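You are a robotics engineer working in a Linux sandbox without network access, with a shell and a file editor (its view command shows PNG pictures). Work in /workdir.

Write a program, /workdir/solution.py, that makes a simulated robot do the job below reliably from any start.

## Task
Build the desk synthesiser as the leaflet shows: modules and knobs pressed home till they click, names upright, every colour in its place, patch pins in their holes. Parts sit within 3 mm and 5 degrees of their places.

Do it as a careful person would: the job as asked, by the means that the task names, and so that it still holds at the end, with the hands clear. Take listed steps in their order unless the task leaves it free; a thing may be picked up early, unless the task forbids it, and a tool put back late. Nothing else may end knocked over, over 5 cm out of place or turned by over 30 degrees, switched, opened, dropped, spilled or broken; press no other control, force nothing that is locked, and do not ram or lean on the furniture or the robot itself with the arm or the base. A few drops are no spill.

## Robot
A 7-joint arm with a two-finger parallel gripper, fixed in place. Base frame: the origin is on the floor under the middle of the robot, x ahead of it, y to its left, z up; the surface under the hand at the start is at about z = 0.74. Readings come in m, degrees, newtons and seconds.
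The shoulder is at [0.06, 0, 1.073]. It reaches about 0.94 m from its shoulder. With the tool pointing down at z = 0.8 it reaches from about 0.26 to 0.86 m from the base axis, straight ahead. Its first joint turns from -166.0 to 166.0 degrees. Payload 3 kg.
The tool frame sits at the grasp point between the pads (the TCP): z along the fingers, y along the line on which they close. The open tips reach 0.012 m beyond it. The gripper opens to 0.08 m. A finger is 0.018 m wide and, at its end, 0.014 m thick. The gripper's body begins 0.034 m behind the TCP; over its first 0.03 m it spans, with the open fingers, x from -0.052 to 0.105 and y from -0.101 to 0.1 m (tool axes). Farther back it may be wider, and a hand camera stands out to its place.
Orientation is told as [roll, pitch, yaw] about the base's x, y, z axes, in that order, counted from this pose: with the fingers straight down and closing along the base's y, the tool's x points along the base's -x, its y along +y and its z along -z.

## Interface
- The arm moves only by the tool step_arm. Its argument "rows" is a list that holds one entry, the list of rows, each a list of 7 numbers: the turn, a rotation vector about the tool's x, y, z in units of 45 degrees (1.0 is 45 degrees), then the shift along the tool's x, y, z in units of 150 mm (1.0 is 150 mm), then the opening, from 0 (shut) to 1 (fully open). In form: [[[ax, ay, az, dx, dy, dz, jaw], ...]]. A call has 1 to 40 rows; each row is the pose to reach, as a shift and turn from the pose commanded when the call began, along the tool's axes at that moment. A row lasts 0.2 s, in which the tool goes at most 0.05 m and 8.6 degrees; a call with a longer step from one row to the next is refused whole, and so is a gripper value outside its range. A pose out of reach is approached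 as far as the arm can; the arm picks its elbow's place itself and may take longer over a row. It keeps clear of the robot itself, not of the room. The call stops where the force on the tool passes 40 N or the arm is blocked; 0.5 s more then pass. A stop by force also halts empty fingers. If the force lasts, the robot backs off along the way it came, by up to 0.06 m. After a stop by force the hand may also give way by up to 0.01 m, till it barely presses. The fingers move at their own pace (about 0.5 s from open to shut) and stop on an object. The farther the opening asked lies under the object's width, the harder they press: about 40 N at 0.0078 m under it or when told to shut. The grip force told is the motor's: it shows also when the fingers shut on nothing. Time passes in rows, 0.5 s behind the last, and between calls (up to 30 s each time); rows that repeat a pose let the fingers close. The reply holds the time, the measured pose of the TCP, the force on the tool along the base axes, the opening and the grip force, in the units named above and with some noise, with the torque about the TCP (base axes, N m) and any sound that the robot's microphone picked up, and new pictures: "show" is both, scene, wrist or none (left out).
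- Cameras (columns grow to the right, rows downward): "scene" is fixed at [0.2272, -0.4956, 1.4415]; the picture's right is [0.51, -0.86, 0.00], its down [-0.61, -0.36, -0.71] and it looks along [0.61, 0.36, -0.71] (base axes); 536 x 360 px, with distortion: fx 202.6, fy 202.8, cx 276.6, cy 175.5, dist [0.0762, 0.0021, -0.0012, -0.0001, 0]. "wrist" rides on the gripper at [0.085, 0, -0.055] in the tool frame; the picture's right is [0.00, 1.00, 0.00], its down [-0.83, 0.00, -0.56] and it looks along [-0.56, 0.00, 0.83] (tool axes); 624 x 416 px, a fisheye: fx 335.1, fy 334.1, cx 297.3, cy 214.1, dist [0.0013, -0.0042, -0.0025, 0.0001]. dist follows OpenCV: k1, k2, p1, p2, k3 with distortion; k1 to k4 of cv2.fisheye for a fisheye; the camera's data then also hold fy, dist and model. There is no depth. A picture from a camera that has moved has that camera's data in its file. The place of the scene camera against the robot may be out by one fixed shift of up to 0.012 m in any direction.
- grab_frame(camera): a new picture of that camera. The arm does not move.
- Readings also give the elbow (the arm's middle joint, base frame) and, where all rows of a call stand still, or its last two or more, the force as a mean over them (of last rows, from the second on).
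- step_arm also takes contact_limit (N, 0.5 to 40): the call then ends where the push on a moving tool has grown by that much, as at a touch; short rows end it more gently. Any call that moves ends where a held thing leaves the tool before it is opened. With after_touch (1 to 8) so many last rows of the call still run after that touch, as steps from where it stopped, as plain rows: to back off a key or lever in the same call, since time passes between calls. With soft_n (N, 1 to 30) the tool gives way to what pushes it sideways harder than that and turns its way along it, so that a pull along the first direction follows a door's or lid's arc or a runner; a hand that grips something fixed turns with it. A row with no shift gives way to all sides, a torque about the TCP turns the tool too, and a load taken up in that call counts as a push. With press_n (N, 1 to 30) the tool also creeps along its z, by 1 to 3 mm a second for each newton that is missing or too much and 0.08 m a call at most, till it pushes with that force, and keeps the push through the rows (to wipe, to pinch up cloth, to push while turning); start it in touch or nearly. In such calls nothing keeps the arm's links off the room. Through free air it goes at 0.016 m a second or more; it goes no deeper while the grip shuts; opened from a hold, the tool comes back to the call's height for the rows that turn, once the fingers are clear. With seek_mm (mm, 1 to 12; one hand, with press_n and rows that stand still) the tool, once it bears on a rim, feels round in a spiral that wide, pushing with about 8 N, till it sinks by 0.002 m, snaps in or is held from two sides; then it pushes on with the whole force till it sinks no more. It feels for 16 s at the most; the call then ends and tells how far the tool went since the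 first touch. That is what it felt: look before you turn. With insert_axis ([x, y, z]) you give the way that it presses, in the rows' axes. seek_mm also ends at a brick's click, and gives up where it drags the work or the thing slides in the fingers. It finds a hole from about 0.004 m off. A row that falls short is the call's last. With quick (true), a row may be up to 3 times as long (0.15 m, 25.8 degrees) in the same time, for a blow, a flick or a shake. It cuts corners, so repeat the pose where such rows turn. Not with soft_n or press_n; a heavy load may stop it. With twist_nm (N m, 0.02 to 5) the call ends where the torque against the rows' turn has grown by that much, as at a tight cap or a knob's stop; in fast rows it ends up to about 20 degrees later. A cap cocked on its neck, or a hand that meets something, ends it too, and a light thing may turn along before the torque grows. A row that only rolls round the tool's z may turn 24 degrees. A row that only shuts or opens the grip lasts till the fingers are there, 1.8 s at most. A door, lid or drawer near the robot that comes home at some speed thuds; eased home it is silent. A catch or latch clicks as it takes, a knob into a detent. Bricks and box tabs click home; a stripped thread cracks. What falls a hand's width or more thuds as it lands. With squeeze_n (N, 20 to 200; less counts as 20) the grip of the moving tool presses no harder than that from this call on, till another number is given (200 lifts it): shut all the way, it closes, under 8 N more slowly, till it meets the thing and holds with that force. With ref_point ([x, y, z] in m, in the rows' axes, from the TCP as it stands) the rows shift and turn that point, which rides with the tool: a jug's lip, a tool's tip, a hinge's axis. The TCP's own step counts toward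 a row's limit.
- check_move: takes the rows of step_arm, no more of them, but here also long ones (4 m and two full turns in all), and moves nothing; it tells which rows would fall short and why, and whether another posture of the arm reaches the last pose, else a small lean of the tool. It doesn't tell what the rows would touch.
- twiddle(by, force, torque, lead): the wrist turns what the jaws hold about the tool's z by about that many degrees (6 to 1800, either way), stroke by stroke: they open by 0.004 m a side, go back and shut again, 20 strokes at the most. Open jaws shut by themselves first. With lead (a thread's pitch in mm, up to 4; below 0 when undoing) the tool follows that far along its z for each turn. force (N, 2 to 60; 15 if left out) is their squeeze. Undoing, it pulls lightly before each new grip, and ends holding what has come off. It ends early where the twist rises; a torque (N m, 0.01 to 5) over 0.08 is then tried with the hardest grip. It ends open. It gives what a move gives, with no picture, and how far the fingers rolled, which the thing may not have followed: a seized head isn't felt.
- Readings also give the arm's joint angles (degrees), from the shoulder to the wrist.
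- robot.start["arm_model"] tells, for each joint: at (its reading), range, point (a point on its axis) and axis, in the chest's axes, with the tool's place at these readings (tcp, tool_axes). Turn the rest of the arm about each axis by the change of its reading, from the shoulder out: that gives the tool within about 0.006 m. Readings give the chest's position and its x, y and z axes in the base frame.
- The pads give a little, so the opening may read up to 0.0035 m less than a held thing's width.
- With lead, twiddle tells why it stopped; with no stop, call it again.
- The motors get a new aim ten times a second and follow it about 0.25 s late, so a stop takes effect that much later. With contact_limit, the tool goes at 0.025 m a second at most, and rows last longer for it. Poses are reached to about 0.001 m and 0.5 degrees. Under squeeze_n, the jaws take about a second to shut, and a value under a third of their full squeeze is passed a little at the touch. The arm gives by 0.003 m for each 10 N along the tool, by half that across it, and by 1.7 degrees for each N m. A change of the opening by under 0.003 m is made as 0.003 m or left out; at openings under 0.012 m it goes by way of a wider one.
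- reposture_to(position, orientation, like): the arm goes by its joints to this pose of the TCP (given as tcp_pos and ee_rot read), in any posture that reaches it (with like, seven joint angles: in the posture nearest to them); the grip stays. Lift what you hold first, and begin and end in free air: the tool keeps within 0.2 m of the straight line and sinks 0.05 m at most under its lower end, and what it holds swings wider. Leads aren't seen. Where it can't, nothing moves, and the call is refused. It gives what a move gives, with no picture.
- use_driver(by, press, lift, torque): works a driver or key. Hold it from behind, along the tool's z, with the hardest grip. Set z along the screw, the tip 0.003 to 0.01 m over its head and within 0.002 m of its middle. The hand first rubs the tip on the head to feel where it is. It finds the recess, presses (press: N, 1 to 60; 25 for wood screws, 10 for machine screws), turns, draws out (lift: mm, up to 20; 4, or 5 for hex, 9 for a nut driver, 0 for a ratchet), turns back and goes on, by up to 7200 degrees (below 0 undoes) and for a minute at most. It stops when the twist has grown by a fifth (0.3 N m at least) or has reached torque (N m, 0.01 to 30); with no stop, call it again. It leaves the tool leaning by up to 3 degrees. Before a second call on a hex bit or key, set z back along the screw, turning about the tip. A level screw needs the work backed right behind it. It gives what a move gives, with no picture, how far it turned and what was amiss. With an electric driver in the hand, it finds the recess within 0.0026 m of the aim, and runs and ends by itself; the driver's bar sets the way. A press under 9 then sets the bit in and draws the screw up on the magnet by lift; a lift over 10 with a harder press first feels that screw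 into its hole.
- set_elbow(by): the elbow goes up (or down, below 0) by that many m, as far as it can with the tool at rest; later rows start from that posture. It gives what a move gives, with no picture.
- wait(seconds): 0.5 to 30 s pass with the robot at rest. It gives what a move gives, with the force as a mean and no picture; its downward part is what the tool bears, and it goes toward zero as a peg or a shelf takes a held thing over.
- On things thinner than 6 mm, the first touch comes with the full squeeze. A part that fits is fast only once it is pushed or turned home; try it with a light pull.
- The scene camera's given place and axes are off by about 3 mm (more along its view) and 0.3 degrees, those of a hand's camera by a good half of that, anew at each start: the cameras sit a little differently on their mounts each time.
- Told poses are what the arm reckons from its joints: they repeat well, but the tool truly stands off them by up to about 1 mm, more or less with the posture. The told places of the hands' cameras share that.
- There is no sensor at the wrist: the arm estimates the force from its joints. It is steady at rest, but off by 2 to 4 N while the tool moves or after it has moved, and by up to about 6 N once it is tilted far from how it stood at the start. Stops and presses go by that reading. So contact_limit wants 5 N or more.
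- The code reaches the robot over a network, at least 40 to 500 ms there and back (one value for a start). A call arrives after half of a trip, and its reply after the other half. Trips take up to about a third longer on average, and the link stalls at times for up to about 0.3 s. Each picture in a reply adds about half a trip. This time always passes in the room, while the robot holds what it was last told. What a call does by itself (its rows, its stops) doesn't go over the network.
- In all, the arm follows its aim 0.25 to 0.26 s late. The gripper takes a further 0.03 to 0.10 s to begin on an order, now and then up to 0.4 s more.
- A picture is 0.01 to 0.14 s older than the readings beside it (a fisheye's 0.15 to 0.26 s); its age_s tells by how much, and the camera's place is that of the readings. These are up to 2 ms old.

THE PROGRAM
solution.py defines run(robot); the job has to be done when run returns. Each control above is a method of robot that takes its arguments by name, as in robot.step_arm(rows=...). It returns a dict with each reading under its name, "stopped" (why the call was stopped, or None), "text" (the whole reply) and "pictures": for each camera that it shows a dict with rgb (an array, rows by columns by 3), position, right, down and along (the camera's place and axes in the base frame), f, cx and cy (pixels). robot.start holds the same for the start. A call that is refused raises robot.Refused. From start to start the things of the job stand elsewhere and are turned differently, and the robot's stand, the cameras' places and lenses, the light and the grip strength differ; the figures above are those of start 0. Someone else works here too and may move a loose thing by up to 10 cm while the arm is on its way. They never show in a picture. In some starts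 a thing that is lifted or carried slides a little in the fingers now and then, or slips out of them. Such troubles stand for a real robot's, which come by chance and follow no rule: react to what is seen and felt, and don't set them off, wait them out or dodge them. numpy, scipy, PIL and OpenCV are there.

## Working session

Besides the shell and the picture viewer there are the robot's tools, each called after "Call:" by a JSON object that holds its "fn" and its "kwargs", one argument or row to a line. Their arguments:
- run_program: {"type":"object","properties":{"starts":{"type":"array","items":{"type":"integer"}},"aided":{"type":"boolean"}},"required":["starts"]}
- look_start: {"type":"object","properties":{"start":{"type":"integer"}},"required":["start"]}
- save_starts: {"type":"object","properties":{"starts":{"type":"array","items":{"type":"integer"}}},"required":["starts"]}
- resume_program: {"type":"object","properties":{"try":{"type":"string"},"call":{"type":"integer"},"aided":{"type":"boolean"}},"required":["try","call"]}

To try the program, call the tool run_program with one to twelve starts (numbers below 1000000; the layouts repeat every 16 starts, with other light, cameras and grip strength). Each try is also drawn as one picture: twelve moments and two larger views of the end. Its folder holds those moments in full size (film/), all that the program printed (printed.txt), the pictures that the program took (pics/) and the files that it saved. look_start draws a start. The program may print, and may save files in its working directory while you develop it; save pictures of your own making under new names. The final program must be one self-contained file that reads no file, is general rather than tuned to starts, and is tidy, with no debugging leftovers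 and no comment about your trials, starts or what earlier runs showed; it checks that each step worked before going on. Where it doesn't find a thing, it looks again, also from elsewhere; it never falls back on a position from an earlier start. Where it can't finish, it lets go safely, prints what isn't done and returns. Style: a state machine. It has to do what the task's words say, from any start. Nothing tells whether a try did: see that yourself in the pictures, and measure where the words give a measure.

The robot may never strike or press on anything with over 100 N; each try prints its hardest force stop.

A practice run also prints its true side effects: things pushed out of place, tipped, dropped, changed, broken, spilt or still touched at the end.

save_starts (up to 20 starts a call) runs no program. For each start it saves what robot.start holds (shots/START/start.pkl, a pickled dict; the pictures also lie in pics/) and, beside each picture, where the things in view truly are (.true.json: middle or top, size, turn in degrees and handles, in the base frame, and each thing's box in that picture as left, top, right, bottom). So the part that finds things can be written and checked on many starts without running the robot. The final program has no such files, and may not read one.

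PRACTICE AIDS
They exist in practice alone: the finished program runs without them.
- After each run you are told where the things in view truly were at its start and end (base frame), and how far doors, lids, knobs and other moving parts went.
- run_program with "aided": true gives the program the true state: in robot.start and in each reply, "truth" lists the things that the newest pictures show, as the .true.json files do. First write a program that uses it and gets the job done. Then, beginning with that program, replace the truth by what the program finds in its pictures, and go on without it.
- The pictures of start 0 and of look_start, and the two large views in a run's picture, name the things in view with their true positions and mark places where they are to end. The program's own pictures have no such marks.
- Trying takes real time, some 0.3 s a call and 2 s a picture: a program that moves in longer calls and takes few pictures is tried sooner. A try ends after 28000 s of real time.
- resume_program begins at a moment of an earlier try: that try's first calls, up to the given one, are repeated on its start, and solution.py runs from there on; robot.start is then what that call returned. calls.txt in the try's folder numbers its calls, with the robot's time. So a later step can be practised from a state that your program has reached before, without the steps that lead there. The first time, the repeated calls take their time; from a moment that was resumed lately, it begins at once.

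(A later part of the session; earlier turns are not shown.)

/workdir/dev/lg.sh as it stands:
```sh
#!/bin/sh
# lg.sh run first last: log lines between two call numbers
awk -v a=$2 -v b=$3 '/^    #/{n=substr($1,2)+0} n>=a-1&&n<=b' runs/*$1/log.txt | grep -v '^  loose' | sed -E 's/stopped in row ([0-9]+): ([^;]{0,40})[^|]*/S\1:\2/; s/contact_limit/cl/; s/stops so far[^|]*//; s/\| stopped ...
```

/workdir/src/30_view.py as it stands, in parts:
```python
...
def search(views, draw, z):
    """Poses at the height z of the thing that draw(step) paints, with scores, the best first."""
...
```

Call:
{"fn": "run_program", "kwargs": {
  "starts": [104,105,107,108,109,110,111,112,113,119]
}}

```text
start 104: the program ran to its end; ended at 909 s after 359 calls; force stops 2, the hardest at 40 N; side effects: none; picture: runs/026_start104/film.png
truly, at the start (base frame, m): synthesiser case middle [0.481, 0.405, 0.762], turned -102.0 degrees; patch pin middle [0.751, 0.343, 0.746], turned 115.0 degrees; patch pin middle [0.732, 0.147, 0.752], turned -94.0 degrees; patch pin middle [0.759, 0.157, 0.752], turned -121.0 degrees; patch pin middle [0.699, 0.351, 0.746], turned -28.0 degrees; patch pin middle [0.82, 0.205, 0.764], turned -45.0 degrees; patch pin middle [0.737, 0.386, 0.746], turned -63.0 degrees; oscillator module middle [0.335, 0.683, 0.769], turned -46.0 degrees; filter module middle [0.28, 0.525, 0.769], turned -46.0 degrees; envelope module middle [0.283, 0.737, 0.769], turned -46.0 degrees; echo module middle [0.175, 0.632, 0.769], turned -46.0 degrees; output module middle [0.387, 0.629, 0.769], turned -46.0 degrees; round knob middle [0.663, 0.174, 0.754], turned 69.0 degrees; round knob middle [0.689, 0.119, 0.754], turned 99.0 degrees;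 round knob middle [0.651, 0.0, 0.748], turned 97.0 degrees; round knob middle [0.633, 0.159, 0.754], turned 45.0 degrees
truly, at the end (base frame, m): synthesiser case middle [0.48, 0.405, 0.762], turned -102.0 degrees; patch pin middle [0.452, 0.276, 0.783], turned 170.0 degrees; patch pin middle [0.483, 0.314, 0.783], turned -145.0 degrees; patch pin middle [0.436, 0.301, 0.783], turned 167.0 degrees; patch pin middle [0.405, 0.263, 0.783], turned 63.0 degrees; patch pin middle [0.47, 0.25, 0.783], turned -174.0 degrees; patch pin middle [0.418, 0.328, 0.783], turned 65.0 degrees; oscillator module middle [0.51, 0.543, 0.777], turned -102.0 degrees; filter module middle [0.501, 0.499, 0.777], turned -102.0 degrees; envelope module middle [0.491, 0.454, 0.777], turned -102.0 degrees; echo module middle [0.481, 0.409, 0.777], turned -102.0 degrees; output module middle [0.472, 0.364, 0.777], turned -102.0 degrees; round knob middle [0.448, 0.416, 0.793], turned 80.0 degrees; round knob middle [0.467, 0.506, 0.793], turned 109.0 degrees; round knob middle [0.534, 0.491, 0.793], turned 122.0 degrees; round knob middle [0.524, 0.446, 0.793], turned 48.0 degrees
fitted 20 calls 360 real 1342 MB 450 pops 0 noentry@324

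start 105: the program ran to its end; ended at 988 s after 404 calls; force stops 4, the hardest at 40 N; side effects: none; picture: runs/026_start105/film.png
truly, at the start (base frame, m): synthesiser case middle [0.685, -0.069, 0.762], turned 8.0 degrees; patch pin middle [0.836, -0.379, 0.746], turned -9.0 degrees; patch pin middle [0.725, -0.385, 0.764], turned -90.0 degrees; patch pin middle [0.665, -0.454, 0.746], turned -87.0 degrees; patch pin middle [0.86, -0.269, 0.746], turned -92.0 degrees; patch pin middle [0.655, -0.318, 0.752], turned -172.0 degrees; patch pin middle [0.8, -0.332, 0.752], turned -6.0 degrees; oscillator module middle [0.74, 0.295, 0.769], turned -90.0 degrees; filter module middle [0.653, 0.094, 0.763], turned 124.0 degrees; envelope module middle [0.74, 0.37, 0.769], turned -90.0 degrees; echo module middle [0.585, 0.346, 0.769], turned -88.0 degrees; output module middle [0.74, 0.22, 0.769], turned -90.0 degrees; round knob middle [0.61, -0.204, 0.748], turned 7.0 degrees; round knob middle [0.627, -0.355, 0.754], turned -171.0 degrees; round knob middle [0.56, -0.385, 0.754], turned 0.0 degrees; round knob middle [0.535, -0.203, 0.748], turned -7.0 degrees
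truly, at the end (base frame, m): synthesiser case middle [0.685, -0.069, 0.762], turned 8.0 degrees; patch pin middle [0.77, -0.036, 0.783], turned -53.0 degrees; patch pin middle [0.817, -0.052, 0.783], turned -83.0 degrees; patch pin middle [0.843, -0.092, 0.783], turned 146.0 degrees; patch pin middle [0.797, -0.077, 0.783], turned -171.0 degrees; patch pin middle [0.779, -0.101, 0.783], turned -170.0 degrees; patch pin middle [0.835, -0.027, 0.783], turned -22.0 degrees; oscillator module middle [0.545, -0.088, 0.777], turned 8.0 degrees; filter module middle [0.59, -0.082, 0.777], turned 8.0 degrees; envelope module middle [0.636, -0.076, 0.777], turned 8.0 degrees; echo module middle [0.681, -0.07, 0.777], turned 7.0 degrees; output module middle [0.727, -0.064, 0.777], turned 8.0 degrees; round knob middle [0.54, -0.054, 0.793], turned -23.0 degrees; round knob middle [0.595, -0.116, 0.793], turned 158.0 degrees; round knob middle [0.64, -0.11, 0.793], turned -59.0 degrees; round knob middle [0.631, -0.042, 0.793], turned -5.0 degrees
fitted 20 calls 405 real 1551 MB 452 pops 1 press_home@71 unseen@80 search_again@380 unwind@384

start 107: the program ran to its end; ended at 1100 s after 414 calls; force stops 4, the hardest at 40 N; side effects: none; picture: runs/026_start107/film.png
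truly, at the start (base frame, m): synthesiser case middle [0.576, 0.377, 0.762], turned 52.0 degrees; patch pin middle [0.761, 0.342, 0.746], turned -163.0 degrees; patch pin middle [0.857, 0.116, 0.752], turned -136.0 degrees; patch pin middle [0.836, 0.144, 0.752], turned 49.0 degrees; patch pin middle [0.772, 0.222, 0.746], turned 142.0 degrees; patch pin middle [0.809, 0.076, 0.752], turned -60.0 degrees; patch pin middle [0.779, 0.288, 0.746], turned -112.0 degrees; oscillator module middle [0.448, 0.641, 0.769], turned -35.0 degrees; filter module middle [0.422, 0.475, 0.769], turned -35.0 degrees; envelope module middle [0.386, 0.684, 0.769], turned -35.0 degrees; echo module middle [0.332, 0.543, 0.769], turned -122.0 degrees; output module middle [0.509, 0.598, 0.769], turned -35.0 degrees; round knob middle [0.698, 0.199, 0.748], turned 35.0 degrees; round knob middle [0.774, 0.088, 0.754], turned 45.0 degrees; round knob middle [0.772, -0.011, 0.754], turned -35.0 degrees; round knob middle [0.812, 0.175, 0.754], turned 145.0 degrees
truly, at the end (base frame, m): synthesiser case middle [0.577, 0.377, 0.762], turned 52.0 degrees; patch pin middle [0.658, 0.48, 0.783], turned -81.0 degrees; patch pin middle [0.612, 0.456, 0.786], turned -139.0 degrees; patch pin middle [0.662, 0.45, 0.783], turned 111.0 degrees; patch pin middle [0.707, 0.47, 0.783], turned 97.0 degrees; patch pin middle [0.665, 0.418, 0.783], turned -130.0 degrees; patch pin middle [0.655, 0.511, 0.783], turned 66.0 degrees; oscillator module middle [0.489, 0.265, 0.777], turned 52.0 degrees; filter module middle [0.517, 0.301, 0.777], turned 52.0 degrees; envelope module middle [0.546, 0.338, 0.777], turned 52.0 degrees; echo module middle [0.574, 0.374, 0.777], turned 52.0 degrees; output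 module middle [0.603, 0.41, 0.777], turned 52.0 degrees; round knob middle [0.601, 0.353, 0.793], turned 40.0 degrees; round knob middle [0.515, 0.244, 0.793], turned 51.0 degrees; round knob middle [0.548, 0.395, 0.793], turned -15.0 degrees; round knob middle [0.519, 0.359, 0.793], turned 111.0 degrees
fitted 20 calls 415 real 1654 MB 452 pops 1 missed@80 gone@83 press_home@149 nudge@273 press_home@289 search_again@296

start 108: the program ran to its end; ended at 949 s after 387 calls; force stops 0; side effects: none; picture: runs/026_start108/film.png
truly, at the start (base frame, m): synthesiser case middle [0.519, 0.405, 0.762], turned -46.0 degrees; patch pin middle [0.706, 0.432, 0.746], turned -73.0 degrees; patch pin middle [0.823, 0.123, 0.756], turned -75.0 degrees; patch pin middle [0.75, 0.205, 0.764], turned -45.0 degrees; patch pin middle [0.803, 0.324, 0.746], turned 25.0 degrees; patch pin middle [0.82, 0.278, 0.746], turned 17.0 degrees; oscillator module middle [0.32, 0.671, 0.769], turned -46.0 degrees; filter module middle [0.265, 0.513, 0.769], turned -46.0 degrees; envelope module middle [0.268, 0.725, 0.769], turned -46.0 degrees; echo module middle [0.203, 0.598, 0.769], turned -139.0 degrees; output module middle [0.373, 0.618, 0.769], turned -46.0 degrees; round knob middle [0.562, 0.197, 0.748], turned 57.0 degrees; round knob middle [0.666, 0.137, 0.754], turned 129.0 degrees; round knob middle [0.669, 0.022, 0.754], turned -44.0 degrees; round knob middle [0.627, 0.215, 0.748], turned 27.0 degrees; round knob middle [0.633, 0.088, 0.754], turned 45.0 degrees
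truly, at the end (base frame, m): synthesiser case middle [0.518, 0.405, 0.762], turned -46.0 degrees; patch pin middle [0.595, 0.358, 0.783], turned -131.0 degrees; patch pin middle [0.61, 0.311, 0.783], turned 149.0 degrees; patch pin middle [0.578, 0.312, 0.783], turned -46.0 degrees; patch pin middle [0.593, 0.263, 0.783], turned 148.0 degrees; patch pin middle [0.548, 0.312, 0.783], turned 104.0 degrees; patch pin middle [0.641, 0.31, 0.783], turned -152.0 degrees; oscillator module middle [0.419, 0.507, 0.777], turned -46.0 degrees; filter module middle [0.451, 0.474, 0.777], turned -46.0 degrees; envelope module middle [0.483, 0.441, 0.777], turned -46.0 degrees; echo module middle [0.515, 0.408, 0.777], turned -46.0 degrees; output module middle [0.547, 0.375, 0.777], turned -46.0 degrees; round knob middle [0.571, 0.399, 0.793], turned 57.0 degrees; round knob middle [0.395, 0.484, 0.793], turned 128.0 degrees; round knob middle [0.539, 0.432, 0.793], turned -105.0 degrees; round knob middle [0.508, 0.465, 0.793], turned -19.0 degrees
fitted 20 calls 388 real 1461 MB 450 pops 1 press_home@58

start 109: the program ran to its end; ended at 954 s after 391 calls; force stops 0; side effects: none; picture: runs/026_start109/film.png
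truly, at the start (base frame, m): synthesiser case middle [0.565, 0.35, 0.762], turned -44.0 degrees; patch pin middle [0.872, 0.261, 0.746], turned 53.0 degrees; patch pin middle [0.744, 0.352, 0.746], turned -85.0 degrees; patch pin middle [0.69, 0.013, 0.752], turned 100.0 degrees; patch pin middle [0.842, 0.319, 0.746], turned 147.0 degrees; oscillator module middle [0.35, 0.626, 0.769], turned -45.0 degrees; filter module middle [0.297, 0.467, 0.769], turned -45.0 degrees; envelope module middle [0.297, 0.679, 0.769], turned -45.0 degrees; echo module middle [0.233, 0.537, 0.769], turned -63.0 degrees; output module middle [0.403, 0.573, 0.769], turned -45.0 degrees; round knob middle [0.673, 0.159, 0.754], turned 114.0 degrees; round knob middle [0.704, 0.088, 0.754], turned 45.0 degrees; round knob middle [0.906, 0.131, 0.748], turned -137.0 degrees; round knob middle [0.576, 0.195, 0.748], turned 114.0 degrees; round knob middle [0.73, 0.137, 0.754], turned 100.0 degrees; round knob middle [0.774, 0.131, 0.754], turned 7.0 degrees
truly, at the end (base frame, m): synthesiser case middle [0.565, 0.349, 0.762], turned -43.0 degrees; patch pin middle [0.644, 0.305, 0.783], turned -106.0 degrees; patch pin middle [0.661, 0.259, 0.783], turned 137.0 degrees; patch pin middle [0.63, 0.258, 0.783], turned -43.0 degrees; patch pin middle [0.647, 0.211, 0.783], turned -149.0 degrees; patch pin middle [0.599, 0.258, 0.783], turned 121.0 degrees; patch pin middle [0.692, 0.259, 0.783], turned -118.0 degrees; oscillator module middle [0.462, 0.447, 0.777], turned -44.0 degrees; filter module middle [0.496, 0.415, 0.777], turned -43.0 degrees; envelope module middle [0.529, 0.384, 0.777], turned -43.0 degrees; echo module middle [0.562, 0.352, 0.777], turned -43.0 degrees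; output module middle [0.596, 0.32, 0.777], turned -43.0 degrees; round knob middle [0.539, 0.327, 0.793], turned 115.0 degrees; round knob middle [0.439, 0.422, 0.793], turned 50.0 degrees; round knob middle [0.519, 0.44, 0.793], turned 18.0 degrees; round knob middle [0.552, 0.408, 0.793], turned 122.0 degrees
fitted 20 calls 392 real 1437 MB 451 pops 1

start 110: the program ran to its end; ended at 1087 s after 427 calls; force stops 1, the hardest at 40 N; side effects: none; picture: runs/026_start110/film.png
truly, at the start (base frame, m): synthesiser case middle [0.531, 0.344, 0.762], turned -132.0 degrees; patch pin middle [0.8, 0.3, 0.746], turned 130.0 degrees; patch pin middle [0.844, -0.016, 0.746], turned 71.0 degrees; patch pin middle [0.885, 0.03, 0.746], turned -59.0 degrees; patch pin middle [0.721, 0.267, 0.746], turned 179.0 degrees; patch pin middle [0.805, -0.028, 0.746], turned 150.0 degrees; patch pin middle [0.832, 0.277, 0.746], turned -99.0 degrees; oscillator module middle [0.409, 0.609, 0.769], turned -35.0 degrees; filter module middle [0.383, 0.443, 0.769], turned -35.0 degrees; envelope module middle [0.348, 0.652, 0.769], turned -35.0 degrees; echo module middle [0.31, 0.495, 0.769], turned -50.0 degrees; output module middle [0.47, 0.565, 0.769], turned -35.0 degrees; round knob middle [0.674, 0.121, 0.748], turned -153.0 degrees; round knob middle [0.739, 0.053, 0.754], turned 45.0 degrees; round knob middle [0.724, -0.035, 0.754], turned 144.0 degrees; round knob middle [0.601, 0.085, 0.748], turned 11.0 degrees
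truly, at the end (base frame, m): synthesiser case middle [0.529, 0.341, 0.762], turned -132.0 degrees; patch pin middle [0.485, 0.261, 0.783], turned 168.0 degrees; patch pin middle [0.44, 0.243, 0.783], turned -173.0 degrees; patch pin middle [0.393, 0.257, 0.783], turned 169.0 degrees; patch pin middle [0.439, 0.275, 0.783], turned 152.0 degrees; patch pin middle [0.441, 0.213, 0.783], turned 53.0 degrees; patch pin middle [0.433, 0.298, 0.786], turned -9.0 degrees; oscillator module middle [0.625, 0.446, 0.777], turned -132.0 degrees; filter module middle [0.594, 0.412, 0.777], turned -133.0 degrees; envelope module middle [0.563, 0.378, 0.777], turned -132.0 degrees; echo module middle [0.532, 0.344, 0.777], turned -132.0 degrees; output module middle [0.501, 0.31, 0.777], turned -132.0 degrees; round knob middle [0.526, 0.287, 0.793], turned -151.0 degrees; round knob middle [0.599, 0.469, 0.793], turned 48.0 degrees; round knob middle [0.538, 0.401, 0.793], turned 131.0 degrees; round knob middle [0.588, 0.355, 0.793], turned 19.0 degrees
fitted 20 calls 428 real 1702 MB 453 pops 0 missed@76 gone@83 press_home@127 unseen@136

start 111: the program ran to its end; ended at 1030 s after 391 calls; force stops 4, the hardest at 40 N; side effects: none; picture: runs/026_start111/film.png
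truly, at the start (base frame, m): synthesiser case middle [0.64, -0.135, 0.762], turned -90.0 degrees; patch pin middle [0.743, -0.24, 0.746], turned -33.0 degrees; patch pin middle [0.626, -0.513, 0.754], turned -165.0 degrees; patch pin middle [0.648, -0.437, 0.752], turned 162.0 degrees; patch pin middle [0.751, -0.31, 0.746], turned -127.0 degrees; patch pin middle [0.774, -0.498, 0.756], turned 97.0 degrees; patch pin middle [0.831, -0.32, 0.746], turned 36.0 degrees; oscillator module middle [0.69, 0.195, 0.769], turned -90.0 degrees; filter module middle [0.54, 0.12, 0.769], turned -90.0 degrees; envelope module middle [0.69, 0.27, 0.769], turned -90.0 degrees; echo module middle [0.54, 0.27, 0.769], turned -90.0 degrees; output module middle [0.69, 0.12, 0.769], turned -90.0 degrees; round knob middle [0.574, -0.373, 0.754], turned -132.0 degrees; round knob middle [0.56, -0.435, 0.754], turned 0.0 degrees; round knob middle [0.503, -0.456, 0.754], turned -80.0 degrees; round knob middle [0.459, -0.301, 0.748], turned 29.0 degrees
truly, at the end (base frame, m): synthesiser case middle [0.64, -0.135, 0.762], turned -90.0 degrees; patch pin middle [0.662, -0.223, 0.783], turned -75.0 degrees; patch pin middle [0.64, -0.266, 0.783], turned 135.0 degrees; patch pin middle [0.618, -0.245, 0.783], turned 60.0 degrees; patch pin middle [0.596, -0.289, 0.783], turned 172.0 degrees; patch pin middle [0.596, -0.223, 0.783], turned -168.0 degrees; patch pin middle [0.663, -0.289, 0.783], turned -164.0 degrees; oscillator module middle [0.64, 0.007, 0.777], turned -90.0 degrees; filter module middle [0.64, -0.039, 0.777], turned -90.0 degrees; envelope module middle [0.64, -0.085, 0.777], turned -90.0 degrees; echo module middle [0.64, -0.131, 0.777], turned -90.0 degrees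; output module middle [0.64, -0.177, 0.777], turned -90.0 degrees; round knob middle [0.674, 0.007, 0.793], turned -129.0 degrees; round knob middle [0.606, -0.039, 0.793], turned -2.0 degrees; round knob middle [0.674, -0.131, 0.793], turned -74.0 degrees; round knob middle [0.674, -0.085, 0.793], turned 26.0 degrees
fitted 20 calls 392 real 1570 MB 452 pops 0 press_home@152 noentry@270

start 112: the program ran to its end; ended at 1182 s after 463 calls; force stops 0; side effects: none; picture: runs/026_start112/film.png
truly, at the start (base frame, m): synthesiser case middle [0.468, 0.357, 0.762], turned -142.0 degrees; patch pin middle [0.766, 0.283, 0.746], turned 30.0 degrees; patch pin middle [0.868, 0.085, 0.746], turned -34.0 degrees; patch pin middle [0.859, 0.167, 0.746], turned -140.0 degrees; patch pin middle [0.861, 0.208, 0.746], turned 16.0 degrees; oscillator module middle [0.324, 0.59, 0.769], turned -48.0 degrees; filter module middle [0.264, 0.434, 0.769], turned -48.0 degrees; envelope module middle [0.274, 0.646, 0.769], turned -48.0 degrees; echo module middle [0.163, 0.544, 0.769], turned -48.0 degrees; output module middle [0.375, 0.535, 0.769], turned -48.0 degrees; round knob middle [0.624, 0.224, 0.748], turned 118.0 degrees; round knob middle [0.668, 0.053, 0.754], turned 45.0 degrees; round knob middle [0.616, 0.001, 0.754], turned -123.0 degrees; round knob middle [0.507, 0.128, 0.748], turned 110.0 degrees; round knob middle [0.669, -0.079, 0.748], turned -90.0 degrees; round knob middle [0.57, 0.147, 0.748], turned -35.0 degrees
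truly, at the end (base frame, m): synthesiser case middle [0.469, 0.357, 0.762], turned -142.0 degrees; patch pin middle [0.413, 0.285, 0.783], turned -157.0 degrees; patch pin middle [0.364, 0.276, 0.783], turned 171.0 degrees; patch pin middle [0.319, 0.298, 0.783], turned 53.0 degrees; patch pin middle [0.367, 0.307, 0.783], turned 113.0 degrees; patch pin middle [0.372, 0.337, 0.783], turned -112.0 degrees; patch pin middle [0.36, 0.245, 0.783], turned 157.0 degrees; oscillator module middle [0.581, 0.443, 0.777], turned -142.0 degrees; filter module middle [0.545, 0.415, 0.777], turned -142.0 degrees; envelope module middle [0.508, 0.387, 0.777], turned -142.0 degrees; echo module middle [0.472, 0.359, 0.777], turned -142.0 degrees; output module middle [0.435, 0.331, 0.777], turned -142.0 degrees; round knob middle [0.456, 0.304, 0.793], turned 108.0 degrees; round knob middle [0.524, 0.442, 0.793], turned 38.0 degrees; round knob middle [0.492, 0.332, 0.793], turned -178.0 degrees; round knob middle [0.529, 0.36, 0.793], turned 102.0 degrees
truly, parts that move: kitchen scale tare button slides from 0 (shut) to 2 (open) mm: -0 at the start, -0 to -0 on the way, -0 at the end
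fitted 20 calls 464 real 1665 MB 453 pops 0 after_slip@203 after_slip@308 missed@321 missed@328 nudge@330 nudge@337 nudge@344 nudge@351 nudge@360

start 113: the program ran to its end; ended at 1034 s after 414 calls; force stops 0; side effects: none; picture: runs/026_start113/film.png
truly, at the start (base frame, m): synthesiser case middle [0.517, 0.484, 0.762], turned -46.0 degrees; patch pin middle [0.723, 0.426, 0.746], turned 12.0 degrees; patch pin middle [0.739, 0.213, 0.752], turned 153.0 degrees; patch pin middle [0.767, 0.192, 0.752], turned 75.0 degrees; patch pin middle [0.775, 0.451, 0.746], turned -92.0 degrees; patch pin middle [0.649, 0.106, 0.754], turned 173.0 degrees; patch pin middle [0.691, 0.336, 0.752], turned 147.0 degrees; oscillator module middle [0.315, 0.732, 0.769], turned -45.0 degrees; filter module middle [0.262, 0.573, 0.769], turned -45.0 degrees; envelope module middle [0.262, 0.785, 0.769], turned -45.0 degrees; echo module middle [0.196, 0.631, 0.769], turned -13.0 degrees; output module middle [0.368, 0.679, 0.769], turned -45.0 degrees; round knob middle [0.528, 0.235, 0.748], turned -7.0 degrees; round knob middle [0.662, 0.17, 0.754], turned 102.0 degrees; round knob middle [0.882, 0.276, 0.748], turned 149.0 degrees; round knob middle [0.544, 0.301, 0.748], turned -81.0 degrees
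truly, at the end (base frame, m): synthesiser case middle [0.516, 0.484, 0.762], turned -46.0 degrees; patch pin middle [0.609, 0.389, 0.783], turned -154.0 degrees; patch pin middle [0.593, 0.435, 0.783], turned -126.0 degrees; patch pin middle [0.577, 0.389, 0.783], turned 93.0 degrees; patch pin middle [0.592, 0.342, 0.783], turned -89.0 degrees; patch pin middle [0.64, 0.388, 0.783], turned -153.0 degrees; patch pin middle [0.546, 0.389, 0.783], turned 134.0 degrees; oscillator module middle [0.417, 0.585, 0.777], turned -46.0 degrees; filter module middle [0.449, 0.552, 0.777], turned -46.0 degrees; envelope module middle [0.481, 0.519, 0.777], turned -46.0 degrees; echo module middle [0.513, 0.486, 0.777], turned -46.0 degrees; output module middle [0.546, 0.454, 0.777], turned -46.0 degrees; round knob middle [0.57, 0.477, 0.793], turned -10.0 degrees; round knob middle [0.393, 0.561, 0.793], turned 105.0 degrees; round knob middle [0.457, 0.496, 0.793], turned -179.0 degrees; round knob middle [0.506, 0.543, 0.793], turned -88.0 degrees
fitted 20 calls 415 real 1583 MB 452 pops 0 noentry@364

start 119: the program ran to its end; ended at 1311 s after 538 calls; force stops 6, the hardest at 40 N; side effects: none; picture: runs/026_start119/film.png
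truly, at the start (base frame, m): synthesiser case middle [0.309, 0.431, 0.762], turned 51.0 degrees; patch pin middle [0.581, 0.285, 0.752], turned 135.0 degrees; patch pin middle [0.66, 0.068, 0.746], turned 122.0 degrees; patch pin middle [0.658, 0.142, 0.756], turned 151.0 degrees; patch pin middle [0.546, 0.396, 0.746], turned -8.0 degrees; patch pin middle [0.679, 0.205, 0.764], turned -45.0 degrees; patch pin middle [0.506, 0.367, 0.746], turned 136.0 degrees; oscillator module middle [0.202, 0.7, 0.769], turned -44.0 degrees; filter module middle [0.151, 0.54, 0.769], turned -44.0 degrees; envelope module middle [0.148, 0.752, 0.769], turned -44.0 degrees; echo module middle [0.042, 0.622, 0.769], turned -41.0 degrees; output module middle [0.256, 0.647, 0.769], turned -44.0 degrees; round knob middle [0.446, 0.098, 0.754], turned 29.0 degrees; round knob middle [0.532, 0.036, 0.754], turned 163.0 degrees; round knob middle [0.732, 0.17, 0.748], turned 37.0 degrees; round knob middle [0.451, 0.219, 0.748], turned -6.0 degrees
truly, at the end (base frame, m): synthesiser case middle [0.31, 0.427, 0.762], turned 52.0 degrees; patch pin middle [0.391, 0.531, 0.783], turned -65.0 degrees; patch pin middle [0.346, 0.51, 0.783], turned 12.0 degrees; patch pin middle [0.438, 0.522, 0.783], turned -129.0 degrees; patch pin middle [0.394, 0.501, 0.783], turned -11.0 degrees; patch pin middle [0.386, 0.562, 0.783], turned 7.0 degrees; patch pin middle [0.398, 0.47, 0.783], turned -28.0 degrees; oscillator module middle [0.223, 0.315, 0.777], turned 53.0 degrees; filter module middle [0.25, 0.351, 0.777], turned 52.0 degrees; envelope module middle [0.279, 0.387, 0.777], turned 52.0 degrees; echo module middle [0.307, 0.424, 0.777], turned 52.0 degrees; output module middle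 [0.335, 0.46, 0.777], turned 52.0 degrees; round knob middle [0.196, 0.335, 0.793], turned 33.0 degrees; round knob middle [0.25, 0.294, 0.793], turned 169.0 degrees; round knob middle [0.224, 0.372, 0.793], turned 110.0 degrees; round knob middle [0.277, 0.33, 0.793], turned -15.0 degrees
truly, parts that move: heated propagator warmth selector turns from 0 (shut) to 150 (open) degrees: 0 at the start, 0 to 0 on the way, 0 at the end
fitted 20 calls 539 real 2012 MB 452 pops 1 press_home@83 press_home@103 back_off@105 give_up_part@106 search_again@106 press_home@139 unseen@148 noentry@245 press_home@266 back_off@294 after_slip@296 search_again@300 press_home@327 missed@407
```

```bash
cd /workdir; grep -n "A1 try" runs/026_start107/log.txt | head -20 | tr '\n' ' '; echo; sh dev/lg.sh 026_start107 305 322 150; sh dev/lg.sh 026_start110 410 427 150
```

```text
463:inspect [red pin in A1 try 0] 467:plan [red pin in A1 try 1] 468:nudge [red pin in A1 try 1] 473:inspect [red pin in A1 try 1] 477:plan [red pin in A1 try 2] 479:grip [red pin in A1 try 2] 484:insert [red pin in A1 try 2] 492:press_home [red pin in A1 try 2] 499:check [red pin in A1 try 2] 502:choose [red pin in A1 try 2] 
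    #304 step n14  PIC t809 [0.7513, 0.3777, 0.93] F[-0.9, 2.1, 0.3] w0.0799  
    #305 step n5  PIC t811 [0.7174, 0.2457, 0.9285] F[0.3, 2.8, -1.1] w0.0799  
  tray [  0.8128   0.1289   0.749  314.9972]
  cpu 5
choose [red pin in C2 try 0]
  part red pin [0.7584 0.3498 0.746 ] ax[ 0.31 -0.95 -0.  ] q0.75 f0
inspect [red pin in C2 try 0]
    #306 step n6  PIC t814 [0.7491, 0.4099, 0.8768] F[-1.6, 2.3, -1.9] w0.0799  
    #307 step n4  PIC t816 [0.7225, 0.3028, 0.8767] F[-1.0, 3.4, -1.4] w0.0799  
  part red pin [0.7579 0.3498 0.746 ] ax[ 0.31 -0.95 -0.  ] q0.76 f0
plan [red pin in C2 try 1]
  grasp [0.7594 0.3452 0.7527] yaw 108 tilt 0 bank 0 open 0.022 c[-0.0048 -0.      0.0067] lean -90 v2.61 -> None
grip [red pin in C2 try 1]
    #308 step n12  t821 [0.7596, 0.3441, 0.7728] F[0.8, 1.6, -0.7] w0.0218  
    #309 step n5 cl=8.0 t823 [0.7599, 0.3454, 0.7531] F[0.6, 1.6, -1.2] w0.0218  
    #310 step n3  t825 [0.7598, 0.3454, 0.7531] F[0.6, 1.6, -1.2] w0.0109  
    #311 step n2  t826 [0.7596, 0.3453, 0.7705] F[1.0, 1.1, -2.2] w0.0109  
set_down [red pin in C2 try 1]
    #312 step n12  t829 [0.7129, 0.0822, 0.7727] F[0.6, -0.3, -0.9] w0.0109  
    #313 step n3 cl=8.0 t830 [0.7131, 0.0823, 0.7595] F[-0.9, -0.2, -1.4] w0.0109  
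    #314 step n2  t831 [0.7132, 0.0814, 0.7597] F[0.7, 0.1, -1.3] w0.0188  
    #315 step n3  t833 [0.7118, 0.0815, 0.7941] F[0.4, 1.0, -2.2] w0.0188  
inspect [red pin in C2 try 1]
    #316 step n6  PIC t834 [0.7727, 0.1001, 0.8833] F[-0.6, 0.4, -1.0] w0.0799  
    #317 step n4  PIC t836 [0.6634, 0.1188, 0.8823] F[0.8, 0.6, -0.9] w0.0799  
  part red pin [0.7192 0.0862 0.752 ] ax[-0.17 -0.98 -0.  ] q0.78 f0
plan [red pin in C2 try 2]
  grasp [0.7205 0.0941 0.7613] yaw 80 tilt 50 bank 0 open 0.022 c[-0.002   0.      0.0121] lean -40 v1.79 -> [0.6582 0.4822 0.79  ]
grip [red pin in C2 try 2]
    #318 step n7  t839 [0.7206, 0.0937, 0.7809] F[0.2, 1.8, -1.6] w0.0218  
    #319 step n4 cl=8.0 t840 [0.7207, 0.0945, 0.7619] F[0.7, -0.1, -1.0] w0.0218  
    #320 step n3  t842 [0.7206, 0.0944, 0.7622] F[0.8, 0.5, -0.8] w0.0109  
    #321 step n2  t843 [0.7208, 0.0943, 0.7802] F[-0.2, 0.8, -2.2] w0.0109  
insert [red pin in C2 try 2]
    #322 step n17  t847 [0.6601, 0.4724, 0.818] F[0.7, 0.7, -1.2] w0.0106  
    #409 step n3  t1030 [0.6836, 0.0414, 0.7983] F[-1.4, -0.3, -0.3] w0.0399  
inspect [green pin in A4 try 1]
    #410 step n7  PIC t1032 [0.6857, 0.1073, 0.883] F[1.4, 2.1, -0.2] w0.0799  
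    #411 step n4  PIC t1034 [0.6299, 0.0109, 0.8822] F[1.8, 1.5, -0.8] w0.0799  
  part green pin [0.6829 0.0473 0.752 ] ax[ 0.01 -1.   -0.  ] q0.72 f0
plan [green pin in A4 try 2]
  grasp [0.6829 0.0553 0.7615] yaw 91 tilt 45 bank 0 open 0.022 c[-0.0011 -0.      0.0124] lean -45 v1.78 -> [0.4369 0.3038 0.79  ]
grip [green pin in A4 try 2]
    #412 step n12  t1038 [0.6838, 0.055, 0.7815] F[1.1, 1.1, 3.6] w0.0215  
    #413 step n4 cl=8.0 t1040 [0.683, 0.0551, 0.7614] F[0.0, 0.8, 1.8] w0.0215  
    #414 step n3  t1041 [0.6828, 0.055, 0.7612] F[-0.5, 0.5, 2.1] w0.0109  
    #415 step n2  t1043 [0.6827, 0.0548, 0.7795] F[0.8, 1.0, 0.2] w0.0109  
insert [green pin in A4 try 2]
    #416 step n31  t1050 [0.4383, 0.3116, 0.8184] F[-0.3, -0.7, 3.7] w0.0106  
    #417 step n4 cl=8.0 t1051 [0.4382, 0.3122, 0.8107] F[0.5, 0.6, 4.9] w0.0106 S4:the force on the tool changed by as much
    #418 step n3 press_n=10.0 seek_mm=5 t1068 [0.4351, 0.309, 0.8057] F[-0.7, 2.8, 11.2] w0.0106  the tool went since the first touch: [-0.0031, -0.00
    #419 step n1  t1069 [0.4354, 0.3088, 0.8057] F[-0.5, 2.7, 8.8] w0.0106  
    #420 step n2  t1070 [0.4355, 0.3086, 0.8058] F[-0.2, 0.9, 2.2] w0.0188  
    #421 step n3  t1072 [0.4345, 0.3073, 0.8396] F[0.0, 1.3, 1.2] w0.0188  
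  held off[-0.0001 -0.     -0.0005]
check [green pin in A4 try 2]
    #422 step n40  t1080 [0.5254, 0.3109, 0.9354] F[-1.3, 0.0, 0.1] w0.0799  
    #423 step n3  PIC t1081 [0.53, 0.3114, 0.9404] F[-1.2, -0.4, -0.1] w0.0799  
  case [  0.5283   0.3395   0.78   227.7491] mount [ 0.0009 -0.001  -0.0009 -0.0041  0.0004  0.0022]
choose [green pin in A4 try 2]
  part green pin [0.6829 0.0473 0.752 ] ax[ 0.01 -1.   -0.  ] q0.72 f0
review [green pin in A4 try 2]
    #424 step n3  PIC t1083 [0.4955, 0.2744, 0.94] F[-1.4, 1.2, -0.8] w0.0799  
    #425 step n4  PIC t1084 [0.5624, 0.3498, 0.9404] F[-1.1, 0.7, -0.5] w0.0799  
finish [green pin in A4 try 2]
    #426 step n2  t1085 [0.5624, 0.3491, 0.9403] F[-2.0, 1.7, 0.7] w0.0799  
    #427 step n3  t1086 [0.5626, 0.3489, 0.9892] F[-1.6, 0.4, 1.0] w0.0799  
```

```bash
cd /workdir/dev; cat > t_ins.py <<'EOF'
import glob,re,sys,numpy as np
for b in sys.argv[1:]:
    S={}
    for f in sorted(glob.glob(f'/workdir/runs/{b}_*/log.txt')):
        for blk in re.split(r'\n(?=[a-z_]+ \[)',open(f).read()):
            if blk.startswith('insert'):
                h=blk.split('\n')[0]; k='pin' if ' pin ' in h else 'knob' if 'knob' in h else 'module'
                m=re.search(r'contact_limit=8.0.* w([0-9.]+)',blk)
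                if m: S.setdefault(k,[]).append(('seek_mm' in blk,float(m[1]),'pop' in blk))
    print(b,{k:(len(v),np.mean(v,0).round(4).tolist()) for k,v in S.items()})
EOF
python t_ins.py 022 023 024 025 026
```

```text
022 {'module': (29, [0.7241, 0.0087, 0.0]), 'knob': (55, [0.6545, 0.015, 0.0182]), 'pin': (36, [0.3889, 0.0107, 0.0])}
023 {'module': (39, [0.5641, 0.009, 0.0]), 'knob': (69, [0.8116, 0.0149, 0.0]), 'pin': (49, [0.3673, 0.0106, 0.0])}
024 {'module': (50, [0.7, 0.0086, 0.0]), 'knob': (90, [0.8222, 0.0149, 0.0444]), 'pin': (60, [0.4, 0.0106, 0.0])}
025 {'module': (50, [0.6, 0.0087, 0.0]), 'knob': (87, [0.6897, 0.0149, 0.0]), 'pin': (81, [0.1975, 0.0107, 0.0])}
026 {'module': (54, [0.6111, 0.0087, 0.0185]), 'knob': (91, [0.7473, 0.0151, 0.033]), 'pin': (63, [0.254, 0.0107, 0.0159])}
```

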